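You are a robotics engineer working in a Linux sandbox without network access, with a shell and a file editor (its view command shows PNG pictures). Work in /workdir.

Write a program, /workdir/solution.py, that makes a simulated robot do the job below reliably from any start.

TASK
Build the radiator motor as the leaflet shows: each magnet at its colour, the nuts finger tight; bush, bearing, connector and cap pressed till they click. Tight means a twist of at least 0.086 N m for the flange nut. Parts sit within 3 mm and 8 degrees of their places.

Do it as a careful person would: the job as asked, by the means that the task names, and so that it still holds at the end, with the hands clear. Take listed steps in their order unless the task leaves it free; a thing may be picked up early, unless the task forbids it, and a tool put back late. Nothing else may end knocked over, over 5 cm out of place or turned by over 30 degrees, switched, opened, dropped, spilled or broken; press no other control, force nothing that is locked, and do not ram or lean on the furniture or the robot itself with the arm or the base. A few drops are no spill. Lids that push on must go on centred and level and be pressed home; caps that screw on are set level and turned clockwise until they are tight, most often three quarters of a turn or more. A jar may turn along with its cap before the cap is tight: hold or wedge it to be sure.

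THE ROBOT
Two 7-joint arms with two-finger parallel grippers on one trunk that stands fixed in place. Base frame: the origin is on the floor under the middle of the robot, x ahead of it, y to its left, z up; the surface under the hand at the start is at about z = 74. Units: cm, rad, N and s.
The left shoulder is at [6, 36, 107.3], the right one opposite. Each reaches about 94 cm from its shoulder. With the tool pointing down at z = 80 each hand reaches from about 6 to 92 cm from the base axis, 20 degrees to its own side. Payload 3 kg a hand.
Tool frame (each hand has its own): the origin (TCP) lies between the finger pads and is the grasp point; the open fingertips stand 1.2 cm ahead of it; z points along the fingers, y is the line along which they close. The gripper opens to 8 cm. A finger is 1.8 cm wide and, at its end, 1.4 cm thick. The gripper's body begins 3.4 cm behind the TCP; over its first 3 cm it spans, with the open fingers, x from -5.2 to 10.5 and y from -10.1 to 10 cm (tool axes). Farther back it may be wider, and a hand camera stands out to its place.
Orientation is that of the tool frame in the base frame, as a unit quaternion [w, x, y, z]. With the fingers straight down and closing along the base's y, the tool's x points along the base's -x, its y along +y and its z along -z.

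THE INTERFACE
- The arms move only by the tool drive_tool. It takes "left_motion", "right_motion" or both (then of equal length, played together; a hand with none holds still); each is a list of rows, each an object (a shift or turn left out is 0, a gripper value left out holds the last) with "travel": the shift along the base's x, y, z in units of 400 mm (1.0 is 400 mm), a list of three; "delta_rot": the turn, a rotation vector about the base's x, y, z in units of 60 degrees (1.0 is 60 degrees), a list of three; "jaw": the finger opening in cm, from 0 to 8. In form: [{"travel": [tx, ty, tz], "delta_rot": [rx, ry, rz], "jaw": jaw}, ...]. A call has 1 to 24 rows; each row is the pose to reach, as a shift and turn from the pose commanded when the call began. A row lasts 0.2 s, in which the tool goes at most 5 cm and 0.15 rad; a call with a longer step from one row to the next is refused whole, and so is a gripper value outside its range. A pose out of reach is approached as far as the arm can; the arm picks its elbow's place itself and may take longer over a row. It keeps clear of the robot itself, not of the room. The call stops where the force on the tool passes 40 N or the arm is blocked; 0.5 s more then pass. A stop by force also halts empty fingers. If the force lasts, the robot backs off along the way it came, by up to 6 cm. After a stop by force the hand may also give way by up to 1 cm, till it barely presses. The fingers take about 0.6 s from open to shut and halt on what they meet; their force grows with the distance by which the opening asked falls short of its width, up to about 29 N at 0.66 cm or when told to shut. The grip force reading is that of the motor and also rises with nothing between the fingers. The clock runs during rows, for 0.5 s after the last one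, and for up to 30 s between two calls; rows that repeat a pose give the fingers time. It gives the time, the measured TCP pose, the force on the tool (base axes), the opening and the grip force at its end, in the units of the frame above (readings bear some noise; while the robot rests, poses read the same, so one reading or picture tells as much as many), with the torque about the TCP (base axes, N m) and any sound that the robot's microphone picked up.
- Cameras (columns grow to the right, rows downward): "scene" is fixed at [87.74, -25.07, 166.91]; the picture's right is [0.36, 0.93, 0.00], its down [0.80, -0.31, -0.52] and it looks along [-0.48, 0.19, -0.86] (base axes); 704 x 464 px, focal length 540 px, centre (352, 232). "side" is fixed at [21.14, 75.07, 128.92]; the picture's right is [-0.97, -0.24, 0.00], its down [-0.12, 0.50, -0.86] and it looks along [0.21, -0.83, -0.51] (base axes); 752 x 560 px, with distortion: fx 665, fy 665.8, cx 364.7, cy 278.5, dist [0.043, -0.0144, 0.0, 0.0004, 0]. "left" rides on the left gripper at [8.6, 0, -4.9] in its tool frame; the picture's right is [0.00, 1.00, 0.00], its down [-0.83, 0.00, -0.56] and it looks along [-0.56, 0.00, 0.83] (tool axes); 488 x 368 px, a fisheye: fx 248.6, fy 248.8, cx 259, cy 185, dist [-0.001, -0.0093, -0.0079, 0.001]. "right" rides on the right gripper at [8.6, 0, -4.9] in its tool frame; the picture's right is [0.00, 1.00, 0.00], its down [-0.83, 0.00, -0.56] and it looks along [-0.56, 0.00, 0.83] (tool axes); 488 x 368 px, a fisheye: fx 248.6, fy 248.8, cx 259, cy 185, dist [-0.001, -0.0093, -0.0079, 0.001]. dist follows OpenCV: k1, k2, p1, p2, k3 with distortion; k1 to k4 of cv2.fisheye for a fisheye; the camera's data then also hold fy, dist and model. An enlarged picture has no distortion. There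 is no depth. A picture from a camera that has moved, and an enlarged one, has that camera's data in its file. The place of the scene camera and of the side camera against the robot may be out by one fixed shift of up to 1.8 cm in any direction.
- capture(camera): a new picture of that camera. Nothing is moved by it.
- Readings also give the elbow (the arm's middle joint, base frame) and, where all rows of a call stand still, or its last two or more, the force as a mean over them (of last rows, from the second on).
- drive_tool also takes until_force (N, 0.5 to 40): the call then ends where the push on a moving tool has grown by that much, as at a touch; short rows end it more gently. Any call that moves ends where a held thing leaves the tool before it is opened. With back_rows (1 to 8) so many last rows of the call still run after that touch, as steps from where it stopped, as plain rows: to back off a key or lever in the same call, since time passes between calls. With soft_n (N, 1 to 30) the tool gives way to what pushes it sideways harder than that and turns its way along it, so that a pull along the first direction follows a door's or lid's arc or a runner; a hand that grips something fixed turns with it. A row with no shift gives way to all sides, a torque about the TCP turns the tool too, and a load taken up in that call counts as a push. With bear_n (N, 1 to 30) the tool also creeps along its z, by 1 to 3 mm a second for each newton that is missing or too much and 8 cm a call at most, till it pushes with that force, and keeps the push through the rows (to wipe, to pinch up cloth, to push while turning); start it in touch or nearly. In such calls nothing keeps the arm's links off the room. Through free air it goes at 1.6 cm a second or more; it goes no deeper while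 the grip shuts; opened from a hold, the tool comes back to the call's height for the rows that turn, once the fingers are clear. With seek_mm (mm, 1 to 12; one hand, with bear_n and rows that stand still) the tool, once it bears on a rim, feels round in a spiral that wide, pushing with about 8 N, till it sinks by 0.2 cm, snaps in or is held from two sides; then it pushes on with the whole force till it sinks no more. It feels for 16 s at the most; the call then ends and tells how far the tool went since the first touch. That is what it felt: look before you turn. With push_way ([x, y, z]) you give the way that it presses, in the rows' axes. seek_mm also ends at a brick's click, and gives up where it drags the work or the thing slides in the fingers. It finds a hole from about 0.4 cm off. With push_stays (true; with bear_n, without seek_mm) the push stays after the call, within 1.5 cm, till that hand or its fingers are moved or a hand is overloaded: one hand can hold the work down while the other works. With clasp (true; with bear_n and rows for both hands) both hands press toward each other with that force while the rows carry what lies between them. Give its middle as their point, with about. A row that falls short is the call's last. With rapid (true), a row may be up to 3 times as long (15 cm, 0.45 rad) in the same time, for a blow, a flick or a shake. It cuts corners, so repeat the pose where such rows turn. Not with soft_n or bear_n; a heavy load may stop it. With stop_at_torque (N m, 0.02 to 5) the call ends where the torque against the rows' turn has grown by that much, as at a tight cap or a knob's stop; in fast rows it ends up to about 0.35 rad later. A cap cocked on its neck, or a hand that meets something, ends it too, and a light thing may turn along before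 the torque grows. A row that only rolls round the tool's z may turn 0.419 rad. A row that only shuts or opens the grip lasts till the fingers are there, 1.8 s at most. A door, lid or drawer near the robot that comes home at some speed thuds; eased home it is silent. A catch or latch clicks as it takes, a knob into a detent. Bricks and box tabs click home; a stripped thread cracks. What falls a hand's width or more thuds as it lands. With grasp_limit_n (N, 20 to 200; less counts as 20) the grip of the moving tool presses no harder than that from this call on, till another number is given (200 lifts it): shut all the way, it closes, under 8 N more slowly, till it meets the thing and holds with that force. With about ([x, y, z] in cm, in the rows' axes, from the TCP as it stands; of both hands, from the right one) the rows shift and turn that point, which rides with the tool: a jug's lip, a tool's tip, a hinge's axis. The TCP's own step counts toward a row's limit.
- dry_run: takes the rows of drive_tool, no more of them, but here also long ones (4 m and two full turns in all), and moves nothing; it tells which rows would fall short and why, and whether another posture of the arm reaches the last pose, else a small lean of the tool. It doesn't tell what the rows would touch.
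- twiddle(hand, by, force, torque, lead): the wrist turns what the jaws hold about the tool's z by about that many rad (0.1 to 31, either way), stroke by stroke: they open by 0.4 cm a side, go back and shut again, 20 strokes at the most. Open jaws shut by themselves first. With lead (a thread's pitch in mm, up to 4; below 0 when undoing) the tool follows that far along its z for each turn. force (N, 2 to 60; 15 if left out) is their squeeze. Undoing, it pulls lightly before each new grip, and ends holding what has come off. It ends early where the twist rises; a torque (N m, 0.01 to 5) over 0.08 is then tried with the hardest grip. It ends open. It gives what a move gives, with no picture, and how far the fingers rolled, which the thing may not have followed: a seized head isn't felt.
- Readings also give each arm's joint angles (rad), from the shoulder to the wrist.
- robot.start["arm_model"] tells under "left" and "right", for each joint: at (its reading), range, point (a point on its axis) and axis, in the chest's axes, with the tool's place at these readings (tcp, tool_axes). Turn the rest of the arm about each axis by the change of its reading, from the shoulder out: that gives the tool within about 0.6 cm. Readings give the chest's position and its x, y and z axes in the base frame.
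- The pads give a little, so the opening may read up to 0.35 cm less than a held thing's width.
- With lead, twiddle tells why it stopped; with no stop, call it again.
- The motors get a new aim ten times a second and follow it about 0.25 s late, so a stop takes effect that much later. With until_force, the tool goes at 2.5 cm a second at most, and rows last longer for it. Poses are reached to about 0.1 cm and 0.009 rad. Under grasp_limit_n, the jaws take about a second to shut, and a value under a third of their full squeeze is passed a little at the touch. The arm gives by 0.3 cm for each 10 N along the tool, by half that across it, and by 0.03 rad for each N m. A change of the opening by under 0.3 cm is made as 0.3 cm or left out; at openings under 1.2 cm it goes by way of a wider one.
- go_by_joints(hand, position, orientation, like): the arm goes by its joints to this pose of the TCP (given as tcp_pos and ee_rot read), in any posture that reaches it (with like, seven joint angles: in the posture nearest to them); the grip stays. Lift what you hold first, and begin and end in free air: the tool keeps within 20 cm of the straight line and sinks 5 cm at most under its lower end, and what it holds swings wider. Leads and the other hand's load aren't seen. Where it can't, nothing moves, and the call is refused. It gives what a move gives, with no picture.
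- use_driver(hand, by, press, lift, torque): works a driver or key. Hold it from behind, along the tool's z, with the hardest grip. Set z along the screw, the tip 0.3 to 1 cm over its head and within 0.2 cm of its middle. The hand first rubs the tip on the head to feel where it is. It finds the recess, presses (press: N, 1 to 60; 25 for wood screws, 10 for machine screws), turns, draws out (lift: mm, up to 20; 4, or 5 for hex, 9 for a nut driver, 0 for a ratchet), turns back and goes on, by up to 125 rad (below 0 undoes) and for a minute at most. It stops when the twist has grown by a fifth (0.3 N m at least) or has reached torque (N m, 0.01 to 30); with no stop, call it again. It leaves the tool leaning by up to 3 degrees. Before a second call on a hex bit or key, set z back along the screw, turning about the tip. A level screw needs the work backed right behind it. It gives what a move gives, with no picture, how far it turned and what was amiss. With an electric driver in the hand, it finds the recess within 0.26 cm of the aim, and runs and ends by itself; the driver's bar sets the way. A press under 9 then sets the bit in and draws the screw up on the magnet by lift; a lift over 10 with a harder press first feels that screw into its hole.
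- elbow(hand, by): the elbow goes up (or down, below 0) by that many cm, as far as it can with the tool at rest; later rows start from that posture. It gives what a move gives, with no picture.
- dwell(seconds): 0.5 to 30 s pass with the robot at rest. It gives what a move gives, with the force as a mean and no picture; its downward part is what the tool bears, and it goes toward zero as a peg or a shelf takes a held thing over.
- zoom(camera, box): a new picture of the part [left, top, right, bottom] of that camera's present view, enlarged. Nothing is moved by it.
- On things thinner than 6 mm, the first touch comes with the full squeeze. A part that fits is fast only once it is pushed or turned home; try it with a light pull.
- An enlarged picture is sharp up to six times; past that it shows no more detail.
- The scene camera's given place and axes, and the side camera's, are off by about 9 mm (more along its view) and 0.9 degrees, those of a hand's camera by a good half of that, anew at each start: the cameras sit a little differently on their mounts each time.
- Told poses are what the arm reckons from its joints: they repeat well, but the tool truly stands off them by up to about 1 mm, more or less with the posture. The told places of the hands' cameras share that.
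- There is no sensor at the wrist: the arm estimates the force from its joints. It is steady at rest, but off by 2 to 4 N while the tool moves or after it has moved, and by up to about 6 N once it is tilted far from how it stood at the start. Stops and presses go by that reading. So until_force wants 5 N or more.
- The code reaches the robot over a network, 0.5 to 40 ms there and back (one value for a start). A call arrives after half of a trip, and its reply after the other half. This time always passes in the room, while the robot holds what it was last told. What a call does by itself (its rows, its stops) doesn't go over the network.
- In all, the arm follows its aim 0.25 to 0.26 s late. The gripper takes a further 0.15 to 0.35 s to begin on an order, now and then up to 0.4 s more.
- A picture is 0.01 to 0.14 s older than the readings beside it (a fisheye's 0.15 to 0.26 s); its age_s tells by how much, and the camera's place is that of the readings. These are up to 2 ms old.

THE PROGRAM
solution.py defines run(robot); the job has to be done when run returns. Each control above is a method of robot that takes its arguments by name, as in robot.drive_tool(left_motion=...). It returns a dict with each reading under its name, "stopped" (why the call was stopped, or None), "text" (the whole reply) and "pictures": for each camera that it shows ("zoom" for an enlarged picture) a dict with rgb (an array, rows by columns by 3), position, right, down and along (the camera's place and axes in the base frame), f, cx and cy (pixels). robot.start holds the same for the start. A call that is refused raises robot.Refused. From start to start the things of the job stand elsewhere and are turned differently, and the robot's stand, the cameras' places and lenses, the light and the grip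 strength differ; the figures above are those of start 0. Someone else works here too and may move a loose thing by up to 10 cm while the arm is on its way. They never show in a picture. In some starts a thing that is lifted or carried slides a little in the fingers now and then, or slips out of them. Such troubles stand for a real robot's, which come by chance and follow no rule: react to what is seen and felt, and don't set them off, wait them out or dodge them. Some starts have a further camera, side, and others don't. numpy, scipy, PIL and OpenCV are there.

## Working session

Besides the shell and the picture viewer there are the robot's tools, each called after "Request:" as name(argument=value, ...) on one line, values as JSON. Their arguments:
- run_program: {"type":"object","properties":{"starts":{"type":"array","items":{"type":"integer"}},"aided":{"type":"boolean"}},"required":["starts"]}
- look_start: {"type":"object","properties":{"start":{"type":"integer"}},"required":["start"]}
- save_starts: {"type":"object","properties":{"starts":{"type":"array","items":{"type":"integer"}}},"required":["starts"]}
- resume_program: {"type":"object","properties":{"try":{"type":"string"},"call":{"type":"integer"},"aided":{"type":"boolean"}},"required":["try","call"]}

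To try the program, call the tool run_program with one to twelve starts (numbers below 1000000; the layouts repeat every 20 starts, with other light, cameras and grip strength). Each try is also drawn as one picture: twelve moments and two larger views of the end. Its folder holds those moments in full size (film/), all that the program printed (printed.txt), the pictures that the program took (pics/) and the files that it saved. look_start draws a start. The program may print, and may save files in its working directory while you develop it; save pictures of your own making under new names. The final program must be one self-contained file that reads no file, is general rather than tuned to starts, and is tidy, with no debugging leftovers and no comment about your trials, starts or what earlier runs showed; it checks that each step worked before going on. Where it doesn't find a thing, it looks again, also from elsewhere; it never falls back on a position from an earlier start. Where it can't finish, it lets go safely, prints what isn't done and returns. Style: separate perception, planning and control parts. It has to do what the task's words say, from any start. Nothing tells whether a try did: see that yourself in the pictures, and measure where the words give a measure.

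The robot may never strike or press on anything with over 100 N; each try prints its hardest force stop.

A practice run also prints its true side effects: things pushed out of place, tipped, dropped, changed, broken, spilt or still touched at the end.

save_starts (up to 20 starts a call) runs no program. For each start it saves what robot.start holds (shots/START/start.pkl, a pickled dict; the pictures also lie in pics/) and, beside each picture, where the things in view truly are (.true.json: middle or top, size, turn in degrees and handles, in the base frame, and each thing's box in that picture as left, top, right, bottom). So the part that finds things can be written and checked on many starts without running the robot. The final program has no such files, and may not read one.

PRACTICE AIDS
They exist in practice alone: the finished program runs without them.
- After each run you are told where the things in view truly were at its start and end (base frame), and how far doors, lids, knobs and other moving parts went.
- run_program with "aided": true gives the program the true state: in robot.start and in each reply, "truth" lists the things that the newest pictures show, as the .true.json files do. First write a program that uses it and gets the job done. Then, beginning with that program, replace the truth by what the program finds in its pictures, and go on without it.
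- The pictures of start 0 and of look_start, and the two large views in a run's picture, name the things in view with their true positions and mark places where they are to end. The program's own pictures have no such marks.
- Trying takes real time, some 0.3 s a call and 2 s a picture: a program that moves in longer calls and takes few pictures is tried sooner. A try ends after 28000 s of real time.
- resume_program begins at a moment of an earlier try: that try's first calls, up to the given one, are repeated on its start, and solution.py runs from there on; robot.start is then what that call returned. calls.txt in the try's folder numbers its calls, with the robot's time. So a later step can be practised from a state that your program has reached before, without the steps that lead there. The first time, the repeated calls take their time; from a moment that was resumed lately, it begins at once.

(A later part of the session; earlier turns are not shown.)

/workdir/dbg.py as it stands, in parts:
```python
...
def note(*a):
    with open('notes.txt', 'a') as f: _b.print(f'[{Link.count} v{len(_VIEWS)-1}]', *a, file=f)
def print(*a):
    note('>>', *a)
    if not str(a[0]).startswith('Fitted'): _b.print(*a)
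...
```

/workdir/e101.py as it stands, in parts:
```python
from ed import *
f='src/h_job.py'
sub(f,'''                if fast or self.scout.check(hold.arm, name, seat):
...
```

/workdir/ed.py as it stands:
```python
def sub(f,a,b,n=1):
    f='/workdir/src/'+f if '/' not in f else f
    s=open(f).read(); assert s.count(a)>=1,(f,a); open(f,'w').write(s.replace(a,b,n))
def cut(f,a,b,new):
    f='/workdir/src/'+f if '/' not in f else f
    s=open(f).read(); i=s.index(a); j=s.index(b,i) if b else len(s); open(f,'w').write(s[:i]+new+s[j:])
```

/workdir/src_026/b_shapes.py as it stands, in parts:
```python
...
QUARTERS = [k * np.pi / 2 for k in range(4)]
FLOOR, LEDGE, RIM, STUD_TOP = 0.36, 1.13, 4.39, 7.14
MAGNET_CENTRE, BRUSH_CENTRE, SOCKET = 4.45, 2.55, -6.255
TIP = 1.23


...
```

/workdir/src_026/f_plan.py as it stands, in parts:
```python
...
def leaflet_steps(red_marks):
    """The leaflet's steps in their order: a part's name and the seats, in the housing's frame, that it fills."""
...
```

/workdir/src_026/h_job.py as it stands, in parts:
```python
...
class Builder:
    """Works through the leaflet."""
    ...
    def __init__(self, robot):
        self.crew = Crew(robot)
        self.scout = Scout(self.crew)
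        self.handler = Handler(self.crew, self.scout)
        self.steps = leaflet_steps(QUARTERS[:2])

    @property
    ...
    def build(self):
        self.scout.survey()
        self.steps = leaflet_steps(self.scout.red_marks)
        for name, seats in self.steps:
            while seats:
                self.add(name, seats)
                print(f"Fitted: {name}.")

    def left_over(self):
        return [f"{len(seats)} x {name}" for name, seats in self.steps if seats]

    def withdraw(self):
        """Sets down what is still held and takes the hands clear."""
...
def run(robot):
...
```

```bash
cd /workdir && sed -n 331,600p src/f_plan.py
```

```text
    "connector": grips_from_above(1.5, 1.97, HALVES),
}
SYMMETRY = {"plate": [0], "shield": [0], "magnet": [0], "brush": HALVES, "connector": HALVES}

# Heights over its seat at which a part first meets the motor, from which it is safely in, and at which it is let go;
# and the height down to which it keeps a little further from the motor's axis, to pass the commutator.
Way = collections.namedtuple("Way", "entry engaged release aside", defaults=[0.0, None])
WAYS = {
    "bush": Way(0.5, 0.36), "magnet": Way(3.25, 1.6, 1.15), "armature": Way(2.7, 1.1), "plate": Way(2.75, 0.4),
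    "brush": Way(1.2, 0.25, 0, 0.85), "spacer": Way(1.57, 0.5), "bearing": Way(0.97, 0.6), "shield": Way(1.3, 0.3),
    "nut": Way(0.91, 0.74), "cap": Way(0.8, 0.66), "connector": Way(0.9, 0.68),
}
SNAP_FITS = ("bush", "bearing", "cap", "connector")
SOFT = ("cap",)
# The tilt (degrees) from which a part that is let go safely falls onto its base; 24 for all else.
TOPPLE = {"magnet": 13, "nut": 40, "bush": 40, "spacer": 40, "bearing": 40, "cap": 40}
FLANGES = {"nut": 0.15}  # how much higher the fingertips have to stay so as not to close on a flange


def leaflet_steps(red_marks):
    """The leaflet's steps in their order: a part's name and the seats, in the housing's frame, that it fills."""
    pockets = {a: spin(a) @ pose((MAGNET_CENTRE, 0, LEDGE)) for a in QUARTERS}
    return [("bush", [pose(FLOOR * Z)]),
            ("red magnet", [seat for a, seat in pockets.items() if a in red_marks]),
            ("blue magnet", [seat for a, seat in pockets.items() if a not in red_marks]),
            ("armature", [pose(FLOOR * Z)]),
            ("plate", [pose(RIM * Z)]),
            ("brush", [spin(a) @ pose((BRUSH_CENTRE, 0, 4.68)) for a in QUARTERS]),
            ("spacer", [pose(5.8 * Z)]),
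            ("bearing", [pose(6.42 * Z)]),
            ("shield", [pose(5.98 * Z)]),
            ("nut", [pose(stud + 6.25 * Z) for stud in STUDS]),
            ("cap", [pose(6.8 * Z)]),
            ("connector", [pose((SOCKET, 0, 4.7))])]


def pinches(thing):
    """Other ways to hold a part, in its frame: the closing axis, the width and the points that the pads may touch."""
    low, high = thing.shape.points.min(0), thing.shape.points.max(0)
    steps = np.linspace(0.1, 0.9, 7)
    if thing.kind in ("brush", "connector"):
        for k, axis in enumerate((X, Y, Z)):
            shares = np.array([np.insert(pair, k, 0.5) for pair in itertools.product(steps, steps)])
            yield axis, (high - low)[k], low + shares * (high - low)
    elif thing.kind in ("bush", "spacer", "bearing", "nut", "cap"):
        across, tipped = np.cross(Z, thing.pose[2, :3]), thing.tilt > 60 * DEG
        line = np.linspace(0.05, 0.95, 9)[:, None] * high[2] * Z
        for axis in [unit(across)] if tipped and np.linalg.norm(across) > 0.5 else map(bearing, ROUND[:12]):
            yield axis, 2 * high[0] if tipped else GRIPS[thing.kind][0].width, line
    else:
        for grip in GRIPS[thing.kind][::2]:
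            tips = apply(grip.tool, TIP * Z)
            yield grip.tool[:3, 1], grip.width, tips + np.linspace(-0.1, min(high[2] - tips[2], 1.1), 9)[:, None] * Z
    if thing.kind == "magnet" and thing.tilt > 45 * DEG:
        # From end to end with the fingers level, though it may lie rocked; the lower end is the harder to reach.
        up = unit(thing.pose[2, :3] * (1, 1, 0))
        line = -0.62 * X - abs(high[1] * up[1]) * up + np.linspace(0.3, 2.58, 17)[:, None] * Z
        yield np.cross(Z, up), 2 * high[1] * abs(up[0]), line
        for a in (0, 0.2, -0.2, 0.4, -0.4):
            patch = [r * bearing(a + d) for r in (4.25, 4.45, 4.65) for d in 0.22 * (steps - 0.5)]
            yield Z, 2.88, patch + vec(-MAGNET_CENTRE, 0, 1.44)


class Planner:
    """Chooses grips and places for one arm, with the bench as it stands but for one thing."""

    def __init__(self, bench, thing, sign):
        self.bench, self.thing, self.sign = bench, thing, sign
        self.space, self.ground = Space(bench.bodies(thing), sign), Space(bench.ground(), sign)

    def merit(self, tool, opening):
        """How good a pose is for the hand to come down to and work at; None if it cannot."""
        approach = [tool @ pose(-back * Z) for back in (0, 1.2, 3.5)]
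        if not all(in_reach(T, self.sign) for T in approach[::2]) or self.ground.room(tool, opening, 0.1) < 0.07:
            return None
        room = 0.6
        for T in approach:
            room = self.space.room(T, opening, room)
            if room < 0.03:
                return None
        folded = max(ROOMY - stretch(approach[-1], self.sign), 0) / (ROOMY - NEAREST)
        return room - 0.3 * strain(tool, self.sign) ** 2 - 0.4 * folded ** 2

    def fits(self, tool, opening):
        """Whether the hand is clear of everything else at a pose, if only just."""
        return min(self.ground.room(tool, opening), self.space.room(tool, opening)) > 0

    def seatings(self, seats, grip):
        """(merit, pose in the housing's frame, seat's index) for the ways in which the part may take a seat."""
        kind = self.thing.kind
        lift = pose(WAYS[kind].release * Z)
        poses = [(seat @ spin(a), k) for k, seat in enumerate(seats) for a in SYMMETRY.get(kind, ROUND)]
        return ranked((self.merit(self.bench.housing @ T @ lift @ grip.tool, grip.width + 0.5), T, k) for T, k in poses)

    def direct_grips(self, seats):
        """(merit, grip) for the grips that both take the part as it lies and bring it to a seat."""
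        options, seatings = [], None
        for grip in GRIPS[self.thing.kind]:
            tool = self.thing.pose @ grip.tool
            merit = self.merit(tool, grip.opened)
            if merit is not None:
                if seatings is None or self.thing.kind in ("plate", "shield", "magnet"):
                    seatings = self.seatings(seats, grip)
                if seatings:
                    options.append((merit + 0.5 * seatings[0][0] - abs(tool[2, 1]), grip))
        return ranked(options)

    def tipping_grips(self):
        """(merit, grip, lean and TCP height at letting go) for standing the part up, or at least moving it."""
        thing = self.thing
        floor = apply(thing.pose, thing.shape.points)[:, 2].min()
        floor = min(self.bench.level(thing.middle), floor + 0.1) + FLANGES.get(thing.kind, 0)
        rises = (0, 0.3, MAT_HEIGHT) if -4 < self.bench.mat_depth(thing.middle) < 1 else (0, 0.3)
        options = [(2.0, grip, 0.0, grip.tool[2, 3] + 0.05) for grip in GRIPS[thing.kind]]
        for (axis, width, touch), side in itertools.product(pinches(thing), (1, -1)):
            closing, touch = side * thing.pose[:3, :3] @ axis, apply(thing.pose, touch)
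            if abs(closing[2]) > 0.37:
                continue
            level = attitude(heading(closing) - np.pi / 2)
            leans = release_leans(width)
            for lean in vec(-32, -28, -24, -16, -8, 0, 8, 16, 24, 32, 40, 48) * DEG:
                R = turn(lean * closing) @ turn_between(level[:, 1], closing) @ level
                for tool, cover in pad_places(R, touch, floor + least_height(R, width), rises):
                    merit, *release = self.release(inverse(tool) @ thing.pose, leans)
                    if merit is not None and in_reach(tool, self.sign):
                        options.append((merit + 3 * min(cover, 0.6) - 0.3 * lean ** 2,
                                        Grip(inverse(thing.pose) @ tool, width), *release))
        checked = []
        for merit, grip, *release in ranked(options):
            if sum(np.allclose(grip.tool[:3, :3], other[1].tool[:3, :3]) for other in checked) > 1:
                continue
            grip = self.straddling(grip)
            room = grip and self.merit(thing.pose @ grip.tool, grip.opened)
            if room is not None:
                checked.append((merit + room, grip, *release))
                if len(checked) == 40:
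                    break
        return ranked(checked)

    def straddling(self, grip):
        """The grip with the fingers open so wide that they pass the part itself on their way in; None if they can't."""
        itself = Space([(self.thing.shape, pose())], self.sign)
        for play in (0.8, 1.8, 2.8):
            wide = Grip(grip.tool, grip.width, play)
            if all(itself.gap(fingers(wide.opened), grip.tool @ pose(-back * Z), 0.2) > least
                   for back, least in ((0, 0.03), (0.8, 0.1), (1.6, 0.1), (2.4, 0.1))):
                return wide if wide.opened <= WIDE_OPEN else None
        return None

    def release(self, inside, leans):
        """(merit, lean, TCP height) for letting go of the part so that it comes to rest as upright as can be."""
        options = []
        for lean, R, lowest in leans:
            tilt = np.arccos(np.clip(R[2] @ inside[:3, 2], -1, 1))
            if self.thing.kind in REVERSIBLE:
                tilt = min(tilt, np.pi - tilt)
            quarters = round(tilt / (np.pi / 2))
            safe = TOPPLE.get(self.thing.kind, 24)
            left = abs(tilt / DEG - 90 * quarters) / (min(safe, 24) if quarters else safe)
            if left < 1:
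                resting = depth_below(R @ inside[:3, :3], self.thing.shape.points) - R[2] @ inside[:3, 3] + 0.05
                drop = max(lowest - resting, 0)
                options.append((-10 * quarters - left ** 2 - (drop / 0.5) ** 2 - 0.3 * lean ** 2, lean, resting + drop))
        return (ranked(options) or [(None,)])[0]

    def shoves(self):
        """(merit, first and last tool pose) for pushing the part to where it lies more freely."""
        thing, bench, options = self.thing, self.bench, []
        points, itself = apply(thing.pose, thing.shape.points), Space([(thing.shape, thing.pose)], self.sign)
        depth, beside_mat = bench.mat_depth(points).max(), points[:, 2].min() < bench.housing[2, 3] - 0.2
        inward = bearing(heading(apply(bench.housing, (-6, 18 * self.sign, 0)) - thing.middle))
        for way in map(bearing, ROUND):
            moved = points + 3 * way
            into_edge = beside_mat and bench.mat_depth(moved).max() > depth + 0.2
            if into_edge or bench.local(moved)[:, 0].min() < TABLE_FRONT + 1.5:
                continue
            gaps = [self.space.gap(thing.shape, shifted(thing.pose, far * way), 3) for far in (0, 1, 3)]
            gain = gaps[2] + min(np.abs(bench.mat_depth(moved)).min(), 2) + 0.7 * way @ inward
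            contact = thing.middle + ((points - thing.middle) @ way).min() * way
            for lean, yaw in itertools.product(vec(0, 20, -20, 40) * DEG, heading(way) + np.array(QUARTERS)):
                R = attitude(yaw, lean)
                finger = fingers(0).points @ R.T
                bottom = finger[:, 2].min()
                front = (finger[finger[:, 2] < bottom + 1] @ way).max()
                first = pose((*(contact - (front + 0.6) * way)[:2], points[:, 2].min() + 0.2 - bottom), R)
                if self.merit(first, 0) is None and beside_mat and np.ptp(points[:, 2]) > MAT_HEIGHT + 0.5:
                    first = shifted(first, MAT_HEIGHT * Z)
                last = shifted(first, 3.6 * way)
                merits = self.merit(first, 0), self.merit(last, 0)
                if None not in merits and min(gaps[1:]) > gaps[0] - 0.1 and itself.room(first, 0) > 0.1:
                    options.append((gain + min(merits) - lean ** 2, first, last))
        return ranked(options)

    def free_spots(self):
        """Places on the mat on this arm's side, roomiest first."""
        housing = self.bench.housing
        post = Shape([ring(0, 0.3, 0.1, 4)], spacing=0.5)
        spots = [apply(housing, (x, self.sign * y, 0)) for x in np.arange(-12, 5, 2.0) for y in np.arange(4, 32, 2.0)]
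        wanted = max(6.5, self.thing.shape.radius + 2)

        def room(spot):
            return min([self.space.gap(post, pose(spot), wanted)]
                       + [flat_distance(spot, place) + 1 for place in self.bench.puzzles])

        return ranked((room(spot) - 0.03 * flat_distance(spot, self.thing.middle), spot)
                      for spot in spots if flat_distance(spot, SHOULDERS[self.sign]) > 33)

    def prospects(self, T, seats):
        """The part at rest after being let go at pose T, and good grips that then seat it or stand it up."""
        axis = np.abs(T[2, :3]).argmax()
        R = turn_between(T[:3, axis] * np.sign(T[2, axis]), Z) @ T[:3, :3]
        place = vec(*T[:2, 3], self.bench.housing[2, 3] + depth_below(R, self.thing.shape.points))
        then = copy.copy(self)
        then.thing = Thing(self.thing.name, pose(place, R)).righted()
        options = then.direct_grips(seats) if axis == 2 else then.tipping_grips()
        return then.thing, [grip for merit, grip, *_ in options if merit > -2.5]

    def set_downs(self, grip, lean, height):
        """Tool poses at which to let go of the part on the mat, good ones first."""
        middle = apply(inverse(grip.tool), self.thing.shape.middle)
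        for _, spot in self.free_spots()[:40:3]:
            options = []
            for yaw in ROUND[::2]:
                R = attitude(yaw, lean)
                tool = pose(spot - (R @ middle) * (1, 1, 0) + height * Z, R)
                merit = self.merit(tool, grip.opened + 0.6)
                if merit is not None and self.space.gap(self.thing.shape, tool @ inverse(grip.tool), 1) >= 1:
                    options.append((merit, tool))
            yield from (tool for _, tool in ranked(options)[:4])


def alike(tool, others, distance, angle):
    """Whether a tool pose comes that near to one of the others."""
    offsets = [inverse(other) @ tool for other in others]
    return any(np.linalg.norm(T[:3, 3]) < distance and np.linalg.norm(turn_of(T[:3, :3])) < angle for T in offsets)


def unlike(options, thing, tools):
    """The options (merit, grip, ...) whose grips come near none of these tool poses."""
    return [option for option in options if not alike(thing.pose @ option[1].tool, tools, 1, 14 * DEG)]


def least_height(R, width):
    """How high over the ground the TCP has to stay, in attitude R with the fingers open round that width."""
    return max(depth_below(R, fingers(width + 0.8).points) + 0.13, depth_below(R, HAND.points) + 0.55)


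def release_leans(width):
    return [(lean, attitude(0, lean), least_height(attitude(0, lean), width)) for lean in np.arange(-40, 61, 4) * DEG]


def pad_places(R, touch, lowest, rises):
    """Tool poses of attitude R, a rise over height lowest, with the share of the touch points that the pads cover."""
    for offset, rise in itertools.product((-0.6, -0.3, 0, 0.3, 0.6), rises):
        tcp = touch.mean(0) + offset * R[:, 0] - 0.3 * R[:, 2]
        tool = pose(tcp + R[:, 2] * (max(lowest - tcp[2], 0) + rise) / R[2, 2], R)
        on_pad = apply(inverse(tool), touch)
        inset = np.min([0.9 - np.abs(on_pad[:, 0]), TIP - on_pad[:, 2], on_pad[:, 2] + 0.55], axis=0)
        cover = np.clip(inset / 0.3, 0, 1).mean()
        if cover > 0.06 and inset.max() > 0.16:
            yield tool, cover
```

```bash
cd /workdir && export OMP_NUM_THREADS=1 && cat runs/02[0-6]*/replies.txt | grep -i "heard" | sed 's/[0-9.]\+/N/g' | sort | uniq -c | sort -rn | head; cat dbg.py
```

```text
    150 heard: snap
     18 heard: thud


# ---- development hooks ----
import pickle as _pk, time as _tm
np.set_printoptions(suppress=True, linewidth=220, precision=2)
_VIEWS = []
_look, _call = Arm.look, Link.call
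def _look2(self, point, half):
    v = _look(self, point, half)
    import sys
    v.number = len(_VIEWS)
    _VIEWS.append(dict(v._picture, rgb=cv2.imencode('.png',v._picture['rgb'])[1], truth=Link.last.get('truth'), hand=self.side, tag=sys._getframe(1).f_code.co_name, opening=self.opening, mount=self.mount, bias=self.bias.copy(), point=np.array(point), call=Link.count))
    with open('views.pks', 'ab') as f: _pk.dump(_VIEWS[-1], f)
    _VIEWS[-1] = None
    return v
Link.count = 0; Link.last = {}
def _call2(self, control, **a):
    r = _call(self, control, **a); Link.count += 1; Link.last = r
    with open('replies.txt', 'a') as f:
        f.write(f"#{Link.count} {control} { {k: (v if 'motion' not in k else (len(v), np.round(np.array(v[-1]['travel'])*40,2).tolist(), v[-1].get('jaw'))) for k, v in a.items()} }\n{r['text']}\n")
    return r
_vinit = View.__init__
def _vinit2(self, picture, *a, **k): _vinit(self, picture, *a, **k); self._picture = picture
View.__init__ = _vinit2
Arm.look, Link.call = _look2, _call2
def show(T): return np.r_[T[:3,3],turn_of(T[:3,:3])/DEG].round(2)
import builtins as _b
def note(*a):
    with open('notes.txt', 'a') as f: _b.print(f'[{Link.count} v{len(_VIEWS)-1}]', *a, file=f)
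def print(*a):
    note('>>', *a)
    if not str(a[0]).startswith('Fitted'): _b.print(*a)
def extra(r): return [l for l in r['text'].split('\n') if not l.startswith(('left_','right_','chest','t:')) and 'joints allow' not in l]
def note_rivals(r): pass
_run = run
def run(robot):
    t0 = _tm.process_time()
    try: _run(robot)
    finally:
        import resource
        note('cpu', round(_tm.process_time() - t0), 't', Link.last.get('t'), 'MB', resource.getrusage(resource.RUSAGE_SELF).ru_maxrss // 1024)
def note_drift(arm, foreseen, onward):
    d = np.linalg.norm(arm.linkage.frames(foreseen)[1][3] - arm.linkage.frames(arm.angles)[1][3])
    if onward is None and d > 1.5: note('drift', arm.side, round(d, 1), arm.angles, foreseen)
def note_leap(lift, arm, target):
    if lift: note('leap', lift, arm.side, target[:3,3].round(), (wrist_angles(target, arm.sign) / DEG).round())
```

```bash
cd /workdir && for r in runs/019* runs/02[0-6]*; do awk -v r=$r '/ press (12|21|28) /{l=$4; n=$NF; s=$0} / pushed /{p=1; pn=$NF} /CHECK (bush|bearing|cap|connector)/{print $4, l, n, p?"pushed " pn:""; p=0}' $r/notes.txt; done | sort | uniq -c; grep -h "press 28\|pushed" runs/019*/notes.txt runs/02[0-6]*/notes.txt; awk '/^#14[2-8] /,/^#149/' runs/026_start140/replies.txt | grep -E "^#|right_tcp|right_force|heard|stopped" | head -40
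```

```text
      1 bearing 12 1 
     40 bearing 21 1 
      1 bearing 28 1 
      6 bush 12 1 
     29 bush 21 1 
      1 bush 28 0 
      6 bush 28 0 pushed 1
      3 bush 28 1 
      5 cap 12 1 
     30 cap 21 1 
      1 cap 28 0 pushed 1
      2 cap 28 1 
      2 connector 12 1 
     34 connector 21 1 
      2 connector 28 1 
[148 v48] press 28 [-0.    0.02 -0.18] [-7.8 -8.  27.5] 0
[157 v48] pushed [0.13 0.03 0.07] [-5.7 -5.6 31. ] 1
[140 v48] press 28 [ 0.02  0.04 -0.15] [-7.7 -7.4 28.2] 0
[149 v48] pushed [ 0.1  -0.01  0.07] [-7.2 -8.3 28.8] 1
[106 v36] press 28 [ 0.01  0.   -0.05] [-8.4 -5.3 27.8] 0
[115 v36] pushed [ 0.1  -0.02  0.11] [-8.1 -6.1 30.6] 1
[913 v181] press 28 [ 0.18  0.04 -0.12] [-6.4 -5.9 29. ] 1
[104 v37] press 28 [ 0.05  0.08 -0.15] [-9.4 -5.1 28.3] 1
[850 v180] press 28 [ 0.05  0.08 -0.11] [-8.2 -1.7 29.3] 1
[104 v37] press 28 [ 0.05  0.08 -0.12] [-8.2 -7.3 27.3] 1
[572 v134] press 28 [ 0.28  0.28 -0.21] [-1.6 -2.8 28.9] 1
[106 v38] press 28 [ 0.03  0.04 -0.09] [-8.1 -9.9 27.7] 0
[115 v38] pushed [0.07 0.03 0.07] [ -3.7 -10.   28.7] 1
[104 v34] press 28 [ 0.04  0.07 -0.13] [-8.8 -5.9 27.5] 0
[113 v34] pushed [0.06 0.03 0.06] [-9.2 -6.2 30. ] 1
[99 v35] press 28 [ 0.02  0.09 -0.1 ] [-5.7 -7.3 27.3] 1
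[965 v180] press 28 [ 0.03  0.23 -0.35] [-6.7 -0.5 27.8] 1
[854 v169] press 28 [ 0.12  0.08 -0.12] [-5.6 -9.  29.1] 1
[139 v43] press 28 [ 0.04  0.08 -0.02] [-1.3 -0.4  6.1] 0
[147 v43] pushed [0.03 0.   0.08] [-9.5 -7.2 32. ] 1
[842 v169] press 28 [0.05 0.09 0.03] [-7.5 -6.4 27.6] 0
[851 v169] pushed [-0.02  0.07  0.2 ] [-7.6 -8.9 30.5] 1
[111 v41] press 28 [ 0.05  0.06 -0.21] [-8.9 -5.  25.8] 0
#142 drive_tool {'right_motion': (5, [0.0, 0.06, 4.5], None)}
right_tcp_pos: [52.17, -1.81, 81.5]
right_force: [-0.3, 0.4, 0.3]
#143 drive_tool {'right_motion': (4, [-0.09, -0.15, -1.04], 0.0)}
right_tcp_pos: [52.11, -2.01, 80.39]
right_force: [-1.1, 1.7, 1.0]
#144 drive_tool {'right_motion': (4, [-0.03, 0.05, -1.63], None)}
right_tcp_pos: [52.02, -1.91, 78.83]
right_force: [2.2, 1.7, 2.3]
#145 drive_tool {'right_motion': (9, [0.0, 0.0, -1.4], None), 'until_force': 8}
right_tcp_pos: [52.1, -1.94, 77.66]
right_force: [-0.2, -0.4, 5.1]
#146 drive_tool {'right_motion': (8, [0.0, 0.0, 0.0], None), 'bear_n': 20}
right_tcp_pos: [52.1, -1.93, 77.64]
right_force: [-6.8, -5.6, 22.0]
#147 drive_tool {'right_motion': (8, [0.0, 0.0, 0.0], None), 'bear_n': 30}
right_tcp_pos: [52.11, -1.96, 77.54]
right_force: [-9.5, -7.2, 32.0]
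heard: snap
#148 drive_tool {'right_motion': (1, [0.0, 0.0, 0.91], None)}
right_tcp_pos: [52.11, -1.96, 77.54]
right_force: [-2.6, -1.6, 10.5]
#149 drive_tool {'right_motion': (4, [-0.03, -0.0, 3.92], None)}
```

```bash
cd /workdir && f=$(grep -l "111 v41\] press 28" runs/*/notes.txt); echo $f; d=$(dirname $f); awk '/^#111 /,/^#115/' $d/replies.txt | grep -E "^#|right_tcp|right_force|heard|stopped" | head -20
cat > e102.py <<'EOF'
from ed import *
f='src/h_job.py'
cut(f,'def run(robot):',None,'''def run(robot):
    builder = Builder(robot)
    try:
        builder.build()
    except Exception as error:  # whatever ends the job early, the hands are still freed and the rest is reported
        print(f"Stopped: {error}. Not fitted: {', '.join(builder.left_over())}.")
    builder.withdraw()
''')
sub(f,'''        self.steps = leaflet_steps(QUARTERS[:2])
''','''        self.steps = leaflet_steps(QUARTERS[:2])  # only a list of what is to do, till the marks have been seen
''')
f='src/b_shapes.py'
sub(f,'''FLOOR, LEDGE, RIM, STUD_TOP = 0.36, 1.13, 4.39, 7.14
MAGNET_CENTRE, BRUSH_CENTRE, SOCKET = 4.45, 2.55, -6.255
TIP = 1.23
''','''FLOOR, LEDGE, RIM, STUD_TOP = 0.36, 1.13, 4.39, 7.14  # heights in the housing; the magnets stand on the ledge
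MAGNET_CENTRE, BRUSH_CENTRE, SOCKET = 4.45, 2.55, -6.255  # offsets from the motor's axis
TIP = 1.23  # how far the fingertips stand ahead of the TCP
''')
EOF
python3 e102.py
cat >> dbg.py <<'EOF'
_build = Builder.build
def _build2(self):
    try: _build(self)
    except Exception:
        import traceback
        note('TRACE', traceback.format_exc()); raise
Builder.build = _build2
EOF
sh final.sh; sh mk.sh; cp -r src src_027
```

```text
runs/026_start153/notes.txt
#111 drive_tool {'right_motion': (8, [0.0, 0.0, 0.0], None), 'bear_n': 28}
right_tcp_pos: [52.07, -1.8, 76.91]
right_force: [-8.9, -5.0, 25.8]
#112 drive_tool {'right_motion': (1, [0.0, 0.0, 0.71], None)}
right_tcp_pos: [52.07, -1.8, 76.91]
right_force: [-3.3, -0.6, 9.3]
#113 drive_tool {'right_motion': (2, [0.0, 0.0, 0.0], 2.8)}
right_tcp_pos: [52.05, -1.81, 76.91]
right_force: [-2.6, -0.9, -0.7]
heard: snap
#114 drive_tool {'right_motion': (5, [0.01, -0.01, 4.5], None)}
right_tcp_pos: [52.04, -1.87, 80.84]
right_force: [-0.8, 0.5, -0.2]
#115 drive_tool {'right_motion': (1, [0.02, 0.05, 0.57], None), 'until_force': 10}
2653 lines; longest 120
unused ['_', 'run']
undefined set()
```

Request:
run_program(starts=[145,149,156,148,150,151])

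```text
start 145: the program ran to its end; ended at 1875 s after 877 calls; force stops 0; side effects: none; picture: runs/027_start145/film.png
truly, at the start (base frame, cm): red field magnet middle [51.7, 40.7, 75.4], turned 75.0 degrees; blue field magnet middle [40.6, 22.5, 76.3], turned -90.0 degrees; red field magnet middle [32.0, 13.7, 75.4], turned 63.0 degrees; blue field magnet middle [40.6, 16.5, 76.3], turned -90.0 degrees; rewound armature middle [40.3, 1.1, 78.4], turned 112.0 degrees; brush plate middle [54.5, 13.5, 75.7], turned -90.0 degrees; carbon brush middle [58.0, -39.4, 74.5], turned 6.0 degrees; carbon brush middle [31.6, -26.9, 74.5], turned 10.0 degrees; carbon brush middle [49.5, -41.6, 74.5], turned 90.0 degrees; carbon brush middle [39.9, -40.2, 74.5], turned 48.0 degrees; nylon spacer middle [49.5, -46.7, 74.3], turned 175.0 degrees; motor end shield middle [39.2, 36.3, 75.4], turned -132.0 degrees; bronze bush middle [38.5, -46.8, 74.5], turned 109.0 degrees; shaft bearing middle [36.2, -7.8, 75.3], turned 136.0 degrees; flange nut middle [39.1, -18.0, 75.3], turned -90.0 degrees; flange nut middle [32.0, -19.5, 74.4], turned 143.0 degrees
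truly, at the end (base frame, cm): red field magnet middle [52.1, -6.1, 77.5], turned -90.0 degrees; blue field magnet middle [56.1, -2.0, 77.5], turned 0.0 degrees; red field magnet middle [52.1, 2.0, 77.5], turned 89.0 degrees; blue field magnet middle [48.1, -2.0, 77.5], turned -179.0 degrees; rewound armature middle [52.1, -2.0, 78.8], turned 112.0 degrees; brush plate middle [51.1, -2.0, 80.1], turned -90.0 degrees; carbon brush middle [49.6, -2.0, 80.1], turned -1.0 degrees; carbon brush middle [54.7, -2.0, 80.1], turned 1.0 degrees; carbon brush middle [52.1, 0.6, 80.1], turned 89.0 degrees; carbon brush middle [52.2, -4.6, 80.1], turned 91.0 degrees; nylon spacer middle [52.1, -2.0, 81.0], turned -140.0 degrees; motor end shield middle [52.0, -2.0, 81.7], turned -90.0 degrees; bronze bush middle [52.1, -2.0, 75.8], turned 167.0 degrees; shaft bearing middle [52.1, -2.0, 81.8], turned 136.0 degrees; flange nut middle [55.9, -6.6, 81.6], turned -87.0 degrees; flange nut middle [47.5, -5.9, 81.6], turned 150.0 degrees
The plate has to be taken again: the plate is not where it was.

start 149: the program ran to its end; ended at 1772 s after 843 calls; force stops 0; side effects: none; picture: runs/027_start149/film.png
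truly, at the start (base frame, cm): red field magnet middle [43.3, 31.5, 76.3], turned 9.0 degrees; blue field magnet middle [40.6, 22.5, 76.3], turned -90.0 degrees; red field magnet middle [35.9, 2.7, 76.3], turned -68.0 degrees; blue field magnet middle [40.2, 11.6, 76.3], turned -111.0 degrees; rewound armature middle [62.7, -43.7, 77.5], turned -105.0 degrees; brush plate middle [54.5, 13.5, 75.7], turned -90.0 degrees; carbon brush middle [51.5, -28.4, 75.4], turned 32.0 degrees; carbon brush middle [67.9, -22.5, 74.5], turned 22.0 degrees; carbon brush middle [49.1, -42.6, 74.5], turned -105.0 degrees; carbon brush middle [51.6, -20.2, 75.4], turned -111.0 degrees; nylon spacer middle [78.8, -28.0, 74.3], turned -118.0 degrees; motor end shield middle [57.1, 29.0, 75.7], turned -179.0 degrees; bronze bush middle [32.8, -27.9, 74.5], turned -16.0 degrees; shaft bearing middle [31.0, -16.9, 74.4], turned -159.0 degrees; flange nut middle [39.1, -18.0, 75.3], turned -90.0 degrees; flange nut middle [40.9, -24.5, 75.3], turned 107.0 degrees
truly, at the end (base frame, cm): red field magnet middle [52.1, 2.0, 77.5], turned 89.0 degrees; blue field magnet middle [56.2, -2.0, 77.5], turned 0.0 degrees; red field magnet middle [52.1, -6.1, 77.5], turned -90.0 degrees; blue field magnet middle [48.1, -2.0, 77.5], turned 180.0 degrees; rewound armature middle [52.1, -2.0, 78.8], turned -60.0 degrees; brush plate middle [51.0, -2.0, 80.1], turned -90.0 degrees; carbon brush middle [49.6, -2.0, 80.1], turned 1.0 degrees; carbon brush middle [52.2, -4.6, 80.1], turned 90.0 degrees; carbon brush middle [54.7, -2.0, 80.1], turned 179.0 degrees; carbon brush middle [52.2, 0.5, 80.1], turned -90.0 degrees; motor end shield middle [52.0, -2.0, 81.7], turned -90.0 degrees; bronze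 bush middle [52.1, -2.0, 75.8], turned 29.0 degrees; shaft bearing middle [52.1, -2.0, 81.8], turned -177.0 degrees; flange nut middle [56.0, -6.6, 81.6], turned -85.0 degrees; flange nut middle [47.5, 1.9, 81.6], turned 117.0 degrees; flange nut middle [47.5, -5.8, 81.6], turned -148.0 degrees
The brush did not go in: the right arm was stopped: stopped in row 8 (right hand): the held thing left the tool; the commanded pose is now the measured one.
The spacer has to be taken again: the fingers met something on their way down.

start 156: the program ran to its end; ended at 2154 s after 1075 calls; force stops 0; side effects: none; picture: runs/027_start156/film.png
truly, at the start (base frame, cm): red field magnet middle [34.4, 33.7, 75.4], turned 113.0 degrees; blue field magnet middle [35.6, 17.5, 76.3], turned -90.0 degrees; red field magnet middle [30.7, 5.3, 75.1], turned 169.0 degrees; blue field magnet middle [27.7, 10.0, 75.4], turned 41.0 degrees; rewound armature middle [56.1, -25.5, 78.3], turned 14.0 degrees; brush plate middle [49.5, 8.5, 75.7], turned -90.0 degrees; carbon brush middle [31.5, -44.9, 74.5], turned -123.0 degrees; carbon brush middle [53.7, -40.4, 75.4], turned 72.0 degrees; carbon brush middle [43.3, -25.4, 75.4], turned -178.0 degrees; carbon brush middle [46.6, -31.3, 75.4], turned 78.0 degrees; nylon spacer middle [27.9, -28.4, 74.3], turned -129.0 degrees; motor end shield middle [55.0, 26.5, 75.7], turned 92.0 degrees; bronze bush middle [35.5, -38.8, 75.4], turned 180.0 degrees; shaft bearing middle [27.7, -22.9, 74.4], turned 101.0 degrees; flange nut middle [34.1, -23.0, 75.3], turned -90.0 degrees; flange nut middle [40.6, -29.0, 75.3], turned -138.0 degrees
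truly, at the end (base frame, cm): red field magnet middle [47.1, -11.0, 77.5], turned -89.0 degrees; blue field magnet middle [43.1, -7.0, 77.5], turned 180.0 degrees; red field magnet middle [47.1, -2.9, 77.5], turned 90.0 degrees; blue field magnet middle [51.1, -7.0, 77.5], turned 0.0 degrees; rewound armature middle [47.1, -7.0, 78.8], turned 101.0 degrees; brush plate middle [46.0, -7.0, 80.1], turned -90.0 degrees; carbon brush middle [44.6, -7.0, 80.1], turned -2.0 degrees; carbon brush middle [49.6, -7.0, 80.1], turned 0.0 degrees; carbon brush middle [47.1, -4.4, 80.1], turned -90.0 degrees; carbon brush middle [47.1, -9.5, 80.1], turned 88.0 degrees; nylon spacer middle [47.1, -7.0, 81.0], turned -94.0 degrees; motor end shield middle [46.9, -7.0, 81.7], turned -90.0 degrees; bronze bush middle [47.1, -7.0, 75.8], turned -60.0 degrees; shaft bearing middle [47.1, -7.0, 81.8], turned 131.0 degrees; flange nut middle [51.0, -11.6, 81.6], turned -88.0 degrees; flange nut middle [42.5, -3.1, 81.6], turned -125.0 degrees
The red magnet has to be taken again: the left arm was stopped: stopped in row 5 (left hand): the held thing left the tool; the commanded pose is now the measured one.
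The red magnet did not go in: the left arm was stopped: stopped in row 5 (left hand): the held thing left the tool; the commanded pose is now the measured one.
The red magnet has to be taken again: the left arm was stopped: stopped in row 6 (left hand): the held thing left the tool; the commanded pose is now the measured one.
The shield did not go in: the left arm was stopped: stopped in row 4 (left hand): the held thing left the tool; the commanded pose is now the measured one.
The connector did not go in: the right arm was stopped: stopped in row 6 (right hand): the held thing left the tool; the commanded pose is now the measured one.

start 148: the program ran to its end; ended at 1911 s after 904 calls; force stops 0; side effects: none; picture: runs/027_start148/film.png
truly, at the start (base frame, cm): red field magnet middle [46.7, 32.1, 76.3], turned 63.0 degrees; blue field magnet middle [35.6, 27.5, 76.3], turned -90.0 degrees; red field magnet middle [31.0, 9.0, 76.3], turned -173.0 degrees; blue field magnet middle [26.5, 28.7, 75.4], turned 12.0 degrees; rewound armature middle [53.5, -19.3, 78.4], turned 38.0 degrees; brush plate middle [49.1, 20.7, 75.7], turned -126.0 degrees; carbon brush middle [44.3, -16.6, 75.4], turned 12.0 degrees; carbon brush middle [43.6, -38.3, 74.5], turned -122.0 degrees; carbon brush middle [26.5, -22.5, 74.5], turned -110.0 degrees; carbon brush middle [27.2, -38.0, 74.5], turned 172.0 degrees; nylon spacer middle [36.9, -37.4, 74.3], turned 136.0 degrees; motor end shield middle [44.9, 42.1, 75.3], turned -90.0 degrees; bronze bush middle [53.0, -37.3, 74.5], turned 8.0 degrees; shaft bearing middle [68.4, -25.2, 74.4], turned -120.0 degrees; flange nut middle [34.1, -13.0, 75.3], turned -90.0 degrees; flange nut middle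 [27.3, -16.5, 74.4], turned 24.0 degrees
truly, at the end (base frame, cm): red field magnet middle [47.1, 7.0, 77.5], turned 90.0 degrees; blue field magnet middle [43.1, 3.0, 77.5], turned 180.0 degrees; red field magnet middle [47.1, -1.1, 77.5], turned -90.0 degrees; blue field magnet middle [51.1, 3.0, 77.5], turned 0.0 degrees; rewound armature middle [47.1, 3.0, 78.8], turned 68.0 degrees; brush plate middle [46.0, 3.0, 80.1], turned -90.0 degrees; carbon brush middle [47.1, 5.6, 80.1], turned 90.0 degrees; carbon brush middle [47.1, 0.5, 80.1], turned -90.0 degrees; carbon brush middle [49.6, 3.0, 80.1], turned 180.0 degrees; carbon brush middle [44.5, 3.0, 80.1], turned 0.0 degrees; nylon spacer middle [47.2, 3.0, 81.0], turned -179.0 degrees; motor end shield middle [46.9, 3.0, 81.7], turned -90.0 degrees; bronze bush middle [47.1, 3.0, 75.8], turned 47.0 degrees; shaft bearing middle [47.1, 3.0, 81.8], turned -119.0 degrees; flange nut middle [51.0, 7.6, 81.6], turned -71.0 degrees; flange nut middle [42.5, 6.8, 81.6], turned 44.0 degrees

start 150: the program ran to its end; ended at 1959 s after 918 calls; force stops 0; side effects: none; picture: runs/027_start150/film.png
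truly, at the start (base frame, cm): red field magnet middle [32.8, 48.7, 75.4], turned 116.0 degrees; blue field magnet middle [35.6, 32.5, 76.3], turned -90.0 degrees; red field magnet middle [26.7, 16.9, 75.4], turned -16.0 degrees; blue field magnet middle [31.7, 25.4, 76.3], turned 130.0 degrees; rewound armature middle [39.6, -37.2, 77.5], turned -176.0 degrees; brush plate middle [49.5, 23.5, 75.7], turned -90.0 degrees; carbon brush middle [34.7, 7.1, 75.4], turned -93.0 degrees; carbon brush middle [33.2, 2.2, 75.4], turned -160.0 degrees; carbon brush middle [47.3, -9.1, 75.4], turned -64.0 degrees; carbon brush middle [52.4, -12.3, 75.4], turned 63.0 degrees; nylon spacer middle [37.9, -5.9, 75.2], turned 147.0 degrees; motor end shield middle [50.3, 40.4, 75.7], turned 170.0 degrees; bronze bush middle [31.5, -17.7, 75.4], turned 161.0 degrees; shaft bearing middle [60.6, -26.6, 74.4], turned -56.0 degrees; flange nut middle [34.1, -8.0, 75.3], turned -90.0 degrees; flange nut middle [26.4, -13.8, 74.4], turned -54.0 degrees
truly, at the end (base frame, cm): red field magnet middle [47.1, 4.0, 77.5], turned -90.0 degrees; blue field magnet middle [43.1, 8.0, 77.5], turned -180.0 degrees; red field magnet middle [47.1, 12.1, 77.5], turned 91.0 degrees; blue field magnet middle [51.1, 8.0, 77.5], turned 0.0 degrees; rewound armature middle [47.1, 8.0, 78.8], turned -132.0 degrees; brush plate middle [46.0, 8.0, 80.1], turned -90.0 degrees; carbon brush middle [49.6, 8.0, 80.1], turned -180.0 degrees; carbon brush middle [47.1, 5.4, 80.1], turned 90.0 degrees; carbon brush middle [44.5, 8.0, 80.1], turned 0.0 degrees; carbon brush middle [47.1, 10.5, 80.1], turned -90.0 degrees; nylon spacer middle [47.1, 8.0, 81.0], turned 148.0 degrees; motor end shield middle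 [46.9, 8.0, 81.7], turned -90.0 degrees; bronze bush middle [47.1, 8.0, 75.8], turned 173.0 degrees; shaft bearing middle [47.1, 8.0, 81.8], turned 35.0 degrees; flange nut middle [51.0, 12.6, 81.6], turned -69.0 degrees; flange nut middle [42.5, 4.1, 81.6], turned -64.0 degrees

start 151: the program ran to its end; ended at 2068 s after 989 calls; force stops 0; side effects: none; picture: runs/027_start151/film.png
truly, at the start (base frame, cm): red field magnet middle [26.9, 31.4, 75.4], turned 104.0 degrees; blue field magnet middle [35.6, 27.5, 76.3], turned -90.0 degrees; red field magnet middle [28.5, 9.8, 76.0], turned 83.0 degrees; blue field magnet middle [28.3, 19.6, 75.1], turned 134.0 degrees; rewound armature middle [54.6, -20.3, 78.4], turned -107.0 degrees; brush plate middle [49.5, 18.5, 75.7], turned -90.0 degrees; carbon brush middle [26.1, 3.6, 74.5], turned 33.0 degrees; carbon brush middle [26.6, -21.7, 74.5], turned 19.0 degrees; carbon brush middle [26.5, -10.6, 74.5], turned 122.0 degrees; carbon brush middle [74.5, -24.4, 74.5], turned -83.0 degrees; nylon spacer middle [32.1, -26.6, 75.2], turned 21.0 degrees; motor end shield middle [50.4, 32.3, 75.7], turned -90.0 degrees; bronze bush middle [31.8, -33.1, 75.0], turned -92.0 degrees; shaft bearing middle [32.6, -17.8, 75.3], turned 117.0 degrees; flange nut middle [34.1, -13.0, 75.3], turned -90.0 degrees; flange nut middle [39.0, -18.1, 75.3], turned -126.0 degrees
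truly, at the end (base frame, cm): red field magnet middle [47.2, 7.0, 77.5], turned 90.0 degrees; blue field magnet middle [43.1, 3.0, 77.5], turned -180.0 degrees; red field magnet middle [47.2, -1.1, 77.5], turned -90.0 degrees; blue field magnet middle [51.1, 3.0, 77.5], turned 0.0 degrees; rewound armature middle [47.1, 3.0, 78.8], turned -76.0 degrees; brush plate middle [46.1, 3.0, 80.1], turned -90.0 degrees; carbon brush middle [47.2, 0.5, 80.1], turned 91.0 degrees; carbon brush middle [44.7, 3.0, 80.1], turned 0.0 degrees; carbon brush middle [47.2, 5.5, 80.1], turned 90.0 degrees; carbon brush middle [49.7, 3.0, 80.1], turned 180.0 degrees; nylon spacer middle [47.1, 2.9, 81.0], turned 80.0 degrees; motor end shield middle [47.0, 3.0, 81.7], turned -90.0 degrees; bronze bush middle [47.1, 3.0, 75.8], turned 14.0 degrees; shaft bearing middle [47.1, 3.0, 81.8], turned 133.0 degrees; flange nut middle [51.0, 7.6, 81.6], turned -70.0 degrees; flange nut middle [42.5, -0.9, 81.6], turned -126.0 degrees
The red magnet did not go in: the left arm was stopped: stopped in row 5 (left hand): the held thing left the tool; the commanded pose is now the measured one.
```

```bash
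cd /workdir; for r in runs/027_*; do echo $r $(grep -c Fitted $r/notes.txt); done; grep -n "spacer" runs/027_start149/notes.txt | cut -c1-260; echo; awk '/Fitted: brush/{c++} c>=4' runs/027_start149/notes.txt | awk '/Fitted: bearing/{exit} {print}' | cut -c1-240 | head -70
```

```text
runs/027_start145 20
runs/027_start148 20
runs/027_start149 20
runs/027_start150 20
runs/027_start151 20
runs/027_start156 20
12:[56 v23] found connector [ 63.7 -21.   75.7] t94 0.72; brush [ 68.  -22.4  74.7] t0 0.80; spacer [ 78.9 -27.9  74.4] t0 0.57;
172:[467 v115] found spacer [ 78.9 -27.8  74.4] t0 0.56;
173:[467 v115] top spacer [ 78.94 -27.84  74.12   0.     0.    -0.01] 0
175:[472 v116] two spacer [ 78.89 -27.84  74.14   0.     0.     0.02] [-0.04  0.    0.03  0.    0.    0.03] 0.67
177:[475 v116] >> The spacer has to be taken again: the fingers met something on their way down.
179:[481 v118] found spacer [ 78.9 -27.9  74.4] t0 0.57;
180:[481 v118] top spacer [ 78.92 -27.86  74.11   0.     0.    -0.01] 0
182:[486 v119] two spacer [ 78.89 -27.85  74.13   0.     0.    -0.03] [-0.03  0.01  0.01  0.    0.   -0.01] 0.72
186:[503 v121] found spacer [ 56.2 -27.8  75.3] t0 0.69;
187:[503 v121] top spacer [ 56.22 -27.84  75.01   0.     0.    -0.  ] 0
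188:[507 v122] two spacer [ 56.19 -27.83  75.01   0.     0.    -0.06] [-0.02  0.01 -0.01  0.    0.   -0.06] 0.69
195:[527 v125] CHECK spacer [-0.01  0.01  0.09  1.41 -1.17 -0.02] 0.69
196:[527 v125] >> Fitted: spacer.

[461 v112] >> Fitted: brush.
[467 v115] puzzle [ 81.98 -23.32  75.01] 9.8
[467 v115] found spacer [ 78.9 -27.8  74.4] t0 0.56;
[467 v115] top spacer [ 78.94 -27.84  74.12   0.     0.    -0.01] 0
[469 v115] stand up 1.7 [74.99 -8.    0.  ] [ 56.41 -27.49  76.53] [60. -8.  0.]
[472 v116] two spacer [ 78.89 -27.84  74.14   0.     0.     0.02] [-0.04  0.    0.03  0.    0.    0.03] 0.67
[474 v116] blocked [-0.04 -0.08 -0.62] [-1.6  1.6 -0.3]
[475 v116] >> The spacer has to be taken again: the fingers met something on their way down.
[480 v117] gone cap [ 75.05 -23.83  76.17]
[481 v118] found spacer [ 78.9 -27.9  74.4] t0 0.57;
[481 v118] top spacer [ 78.92 -27.86  74.11   0.     0.    -0.01] 0
[483 v118] stand up 1.7 [59.99 -8.    0.  ] [ 56.41 -27.49  76.54] [60. -8.  0.]
[486 v119] two spacer [ 78.89 -27.85  74.13   0.     0.    -0.03] [-0.03  0.01  0.01  0.    0.   -0.01] 0.72
[490 v119] at grasp [-0.03  0.    0.01] [0.1 0.6 1.4] [59.97 -8.    0.  ]
[492 v119] shut 1.58 33.1 [0.4 1.  0.4]
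[496 v119] put down [ 0.05 -0.04  0.05] [0.9 2.2 0.6]
[503 v121] found spacer [ 56.2 -27.8  75.3] t0 0.69;
[503 v121] top spacer [ 56.22 -27.84  75.01   0.     0.    -0.  ] 0
[507 v122] two spacer [ 56.19 -27.83  75.01   0.     0.    -0.06] [-0.02  0.01 -0.01  0.    0.   -0.06] 0.69
[511 v122] at grasp [ 0.02 -0.09  0.01] [-0.4  1.3  1.6] [59.94 -0.    0.  ]
[513 v122] shut 1.58 32.9 [-0.3  1.2  1.6]
[518 v123] held [-0.07 -0.1  -0.01] [ 0.41 -1.74  0.02] 0.64
[519 v124] motor [ 0.    0.05  0.07  0.17  0.02 -0.18] 0.58
[524 v124] down 0 [-0.02 -0.01 -0.01] [-0.7 -0.6  2.7] 1.58
[527 v125] motor [-0.01  0.02  0.07  0.04  0.11 -0.21] 0.59
[527 v125] CHECK spacer [-0.01  0.01  0.09  1.41 -1.17 -0.02] 0.69
[527 v125] >> Fitted: spacer.
[532 v127] found bearing [ 31.1 -16.7  74.5] t0 0.78;
[532 v127] top bearing [ 31.05 -16.67  74.11   0.     0.     0.  ] 0
[536 v128] two bearing [ 31.06 -16.67  74.11   0.     0.     0.04] [ 0.01  0.   -0.    0.    0.    0.04] 0.79
[538 v128] at grasp [-0.03 -0.01 -0.04] [ 0.4 -0.3  0.9] [90.04 -0.    0.  ]
[540 v128] shut 2.43 32.5 [ 0.9 -0.2  0. ]
[545 v129] held [-0.01 -0.02  0.  ] [ 0.12  0.16 -0.  ] 0.76
[546 v130] motor [ 0.01  0.05  0.08  0.19  0.02 -0.16] 0.58
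[550 v130] down 0 [0.03 0.02 0.12] [-0.1  0.8  4.4] 2.43
[551 v130] press 12 [0.06 0.09 0.08] [-1.3  0.3 11.9] 0
[552 v130] press 21 [ 0.14  0.14 -0.1 ] [-3.5 -0.2 20.6] 1
[557 v131] motor [-0.02  0.04  0.06 -0.06  0.24 -0.17] 0.6
[557 v131] CHECK bearing [-0.02  0.03  0.03  0.06  0.08 -0.  ] 0.72
```

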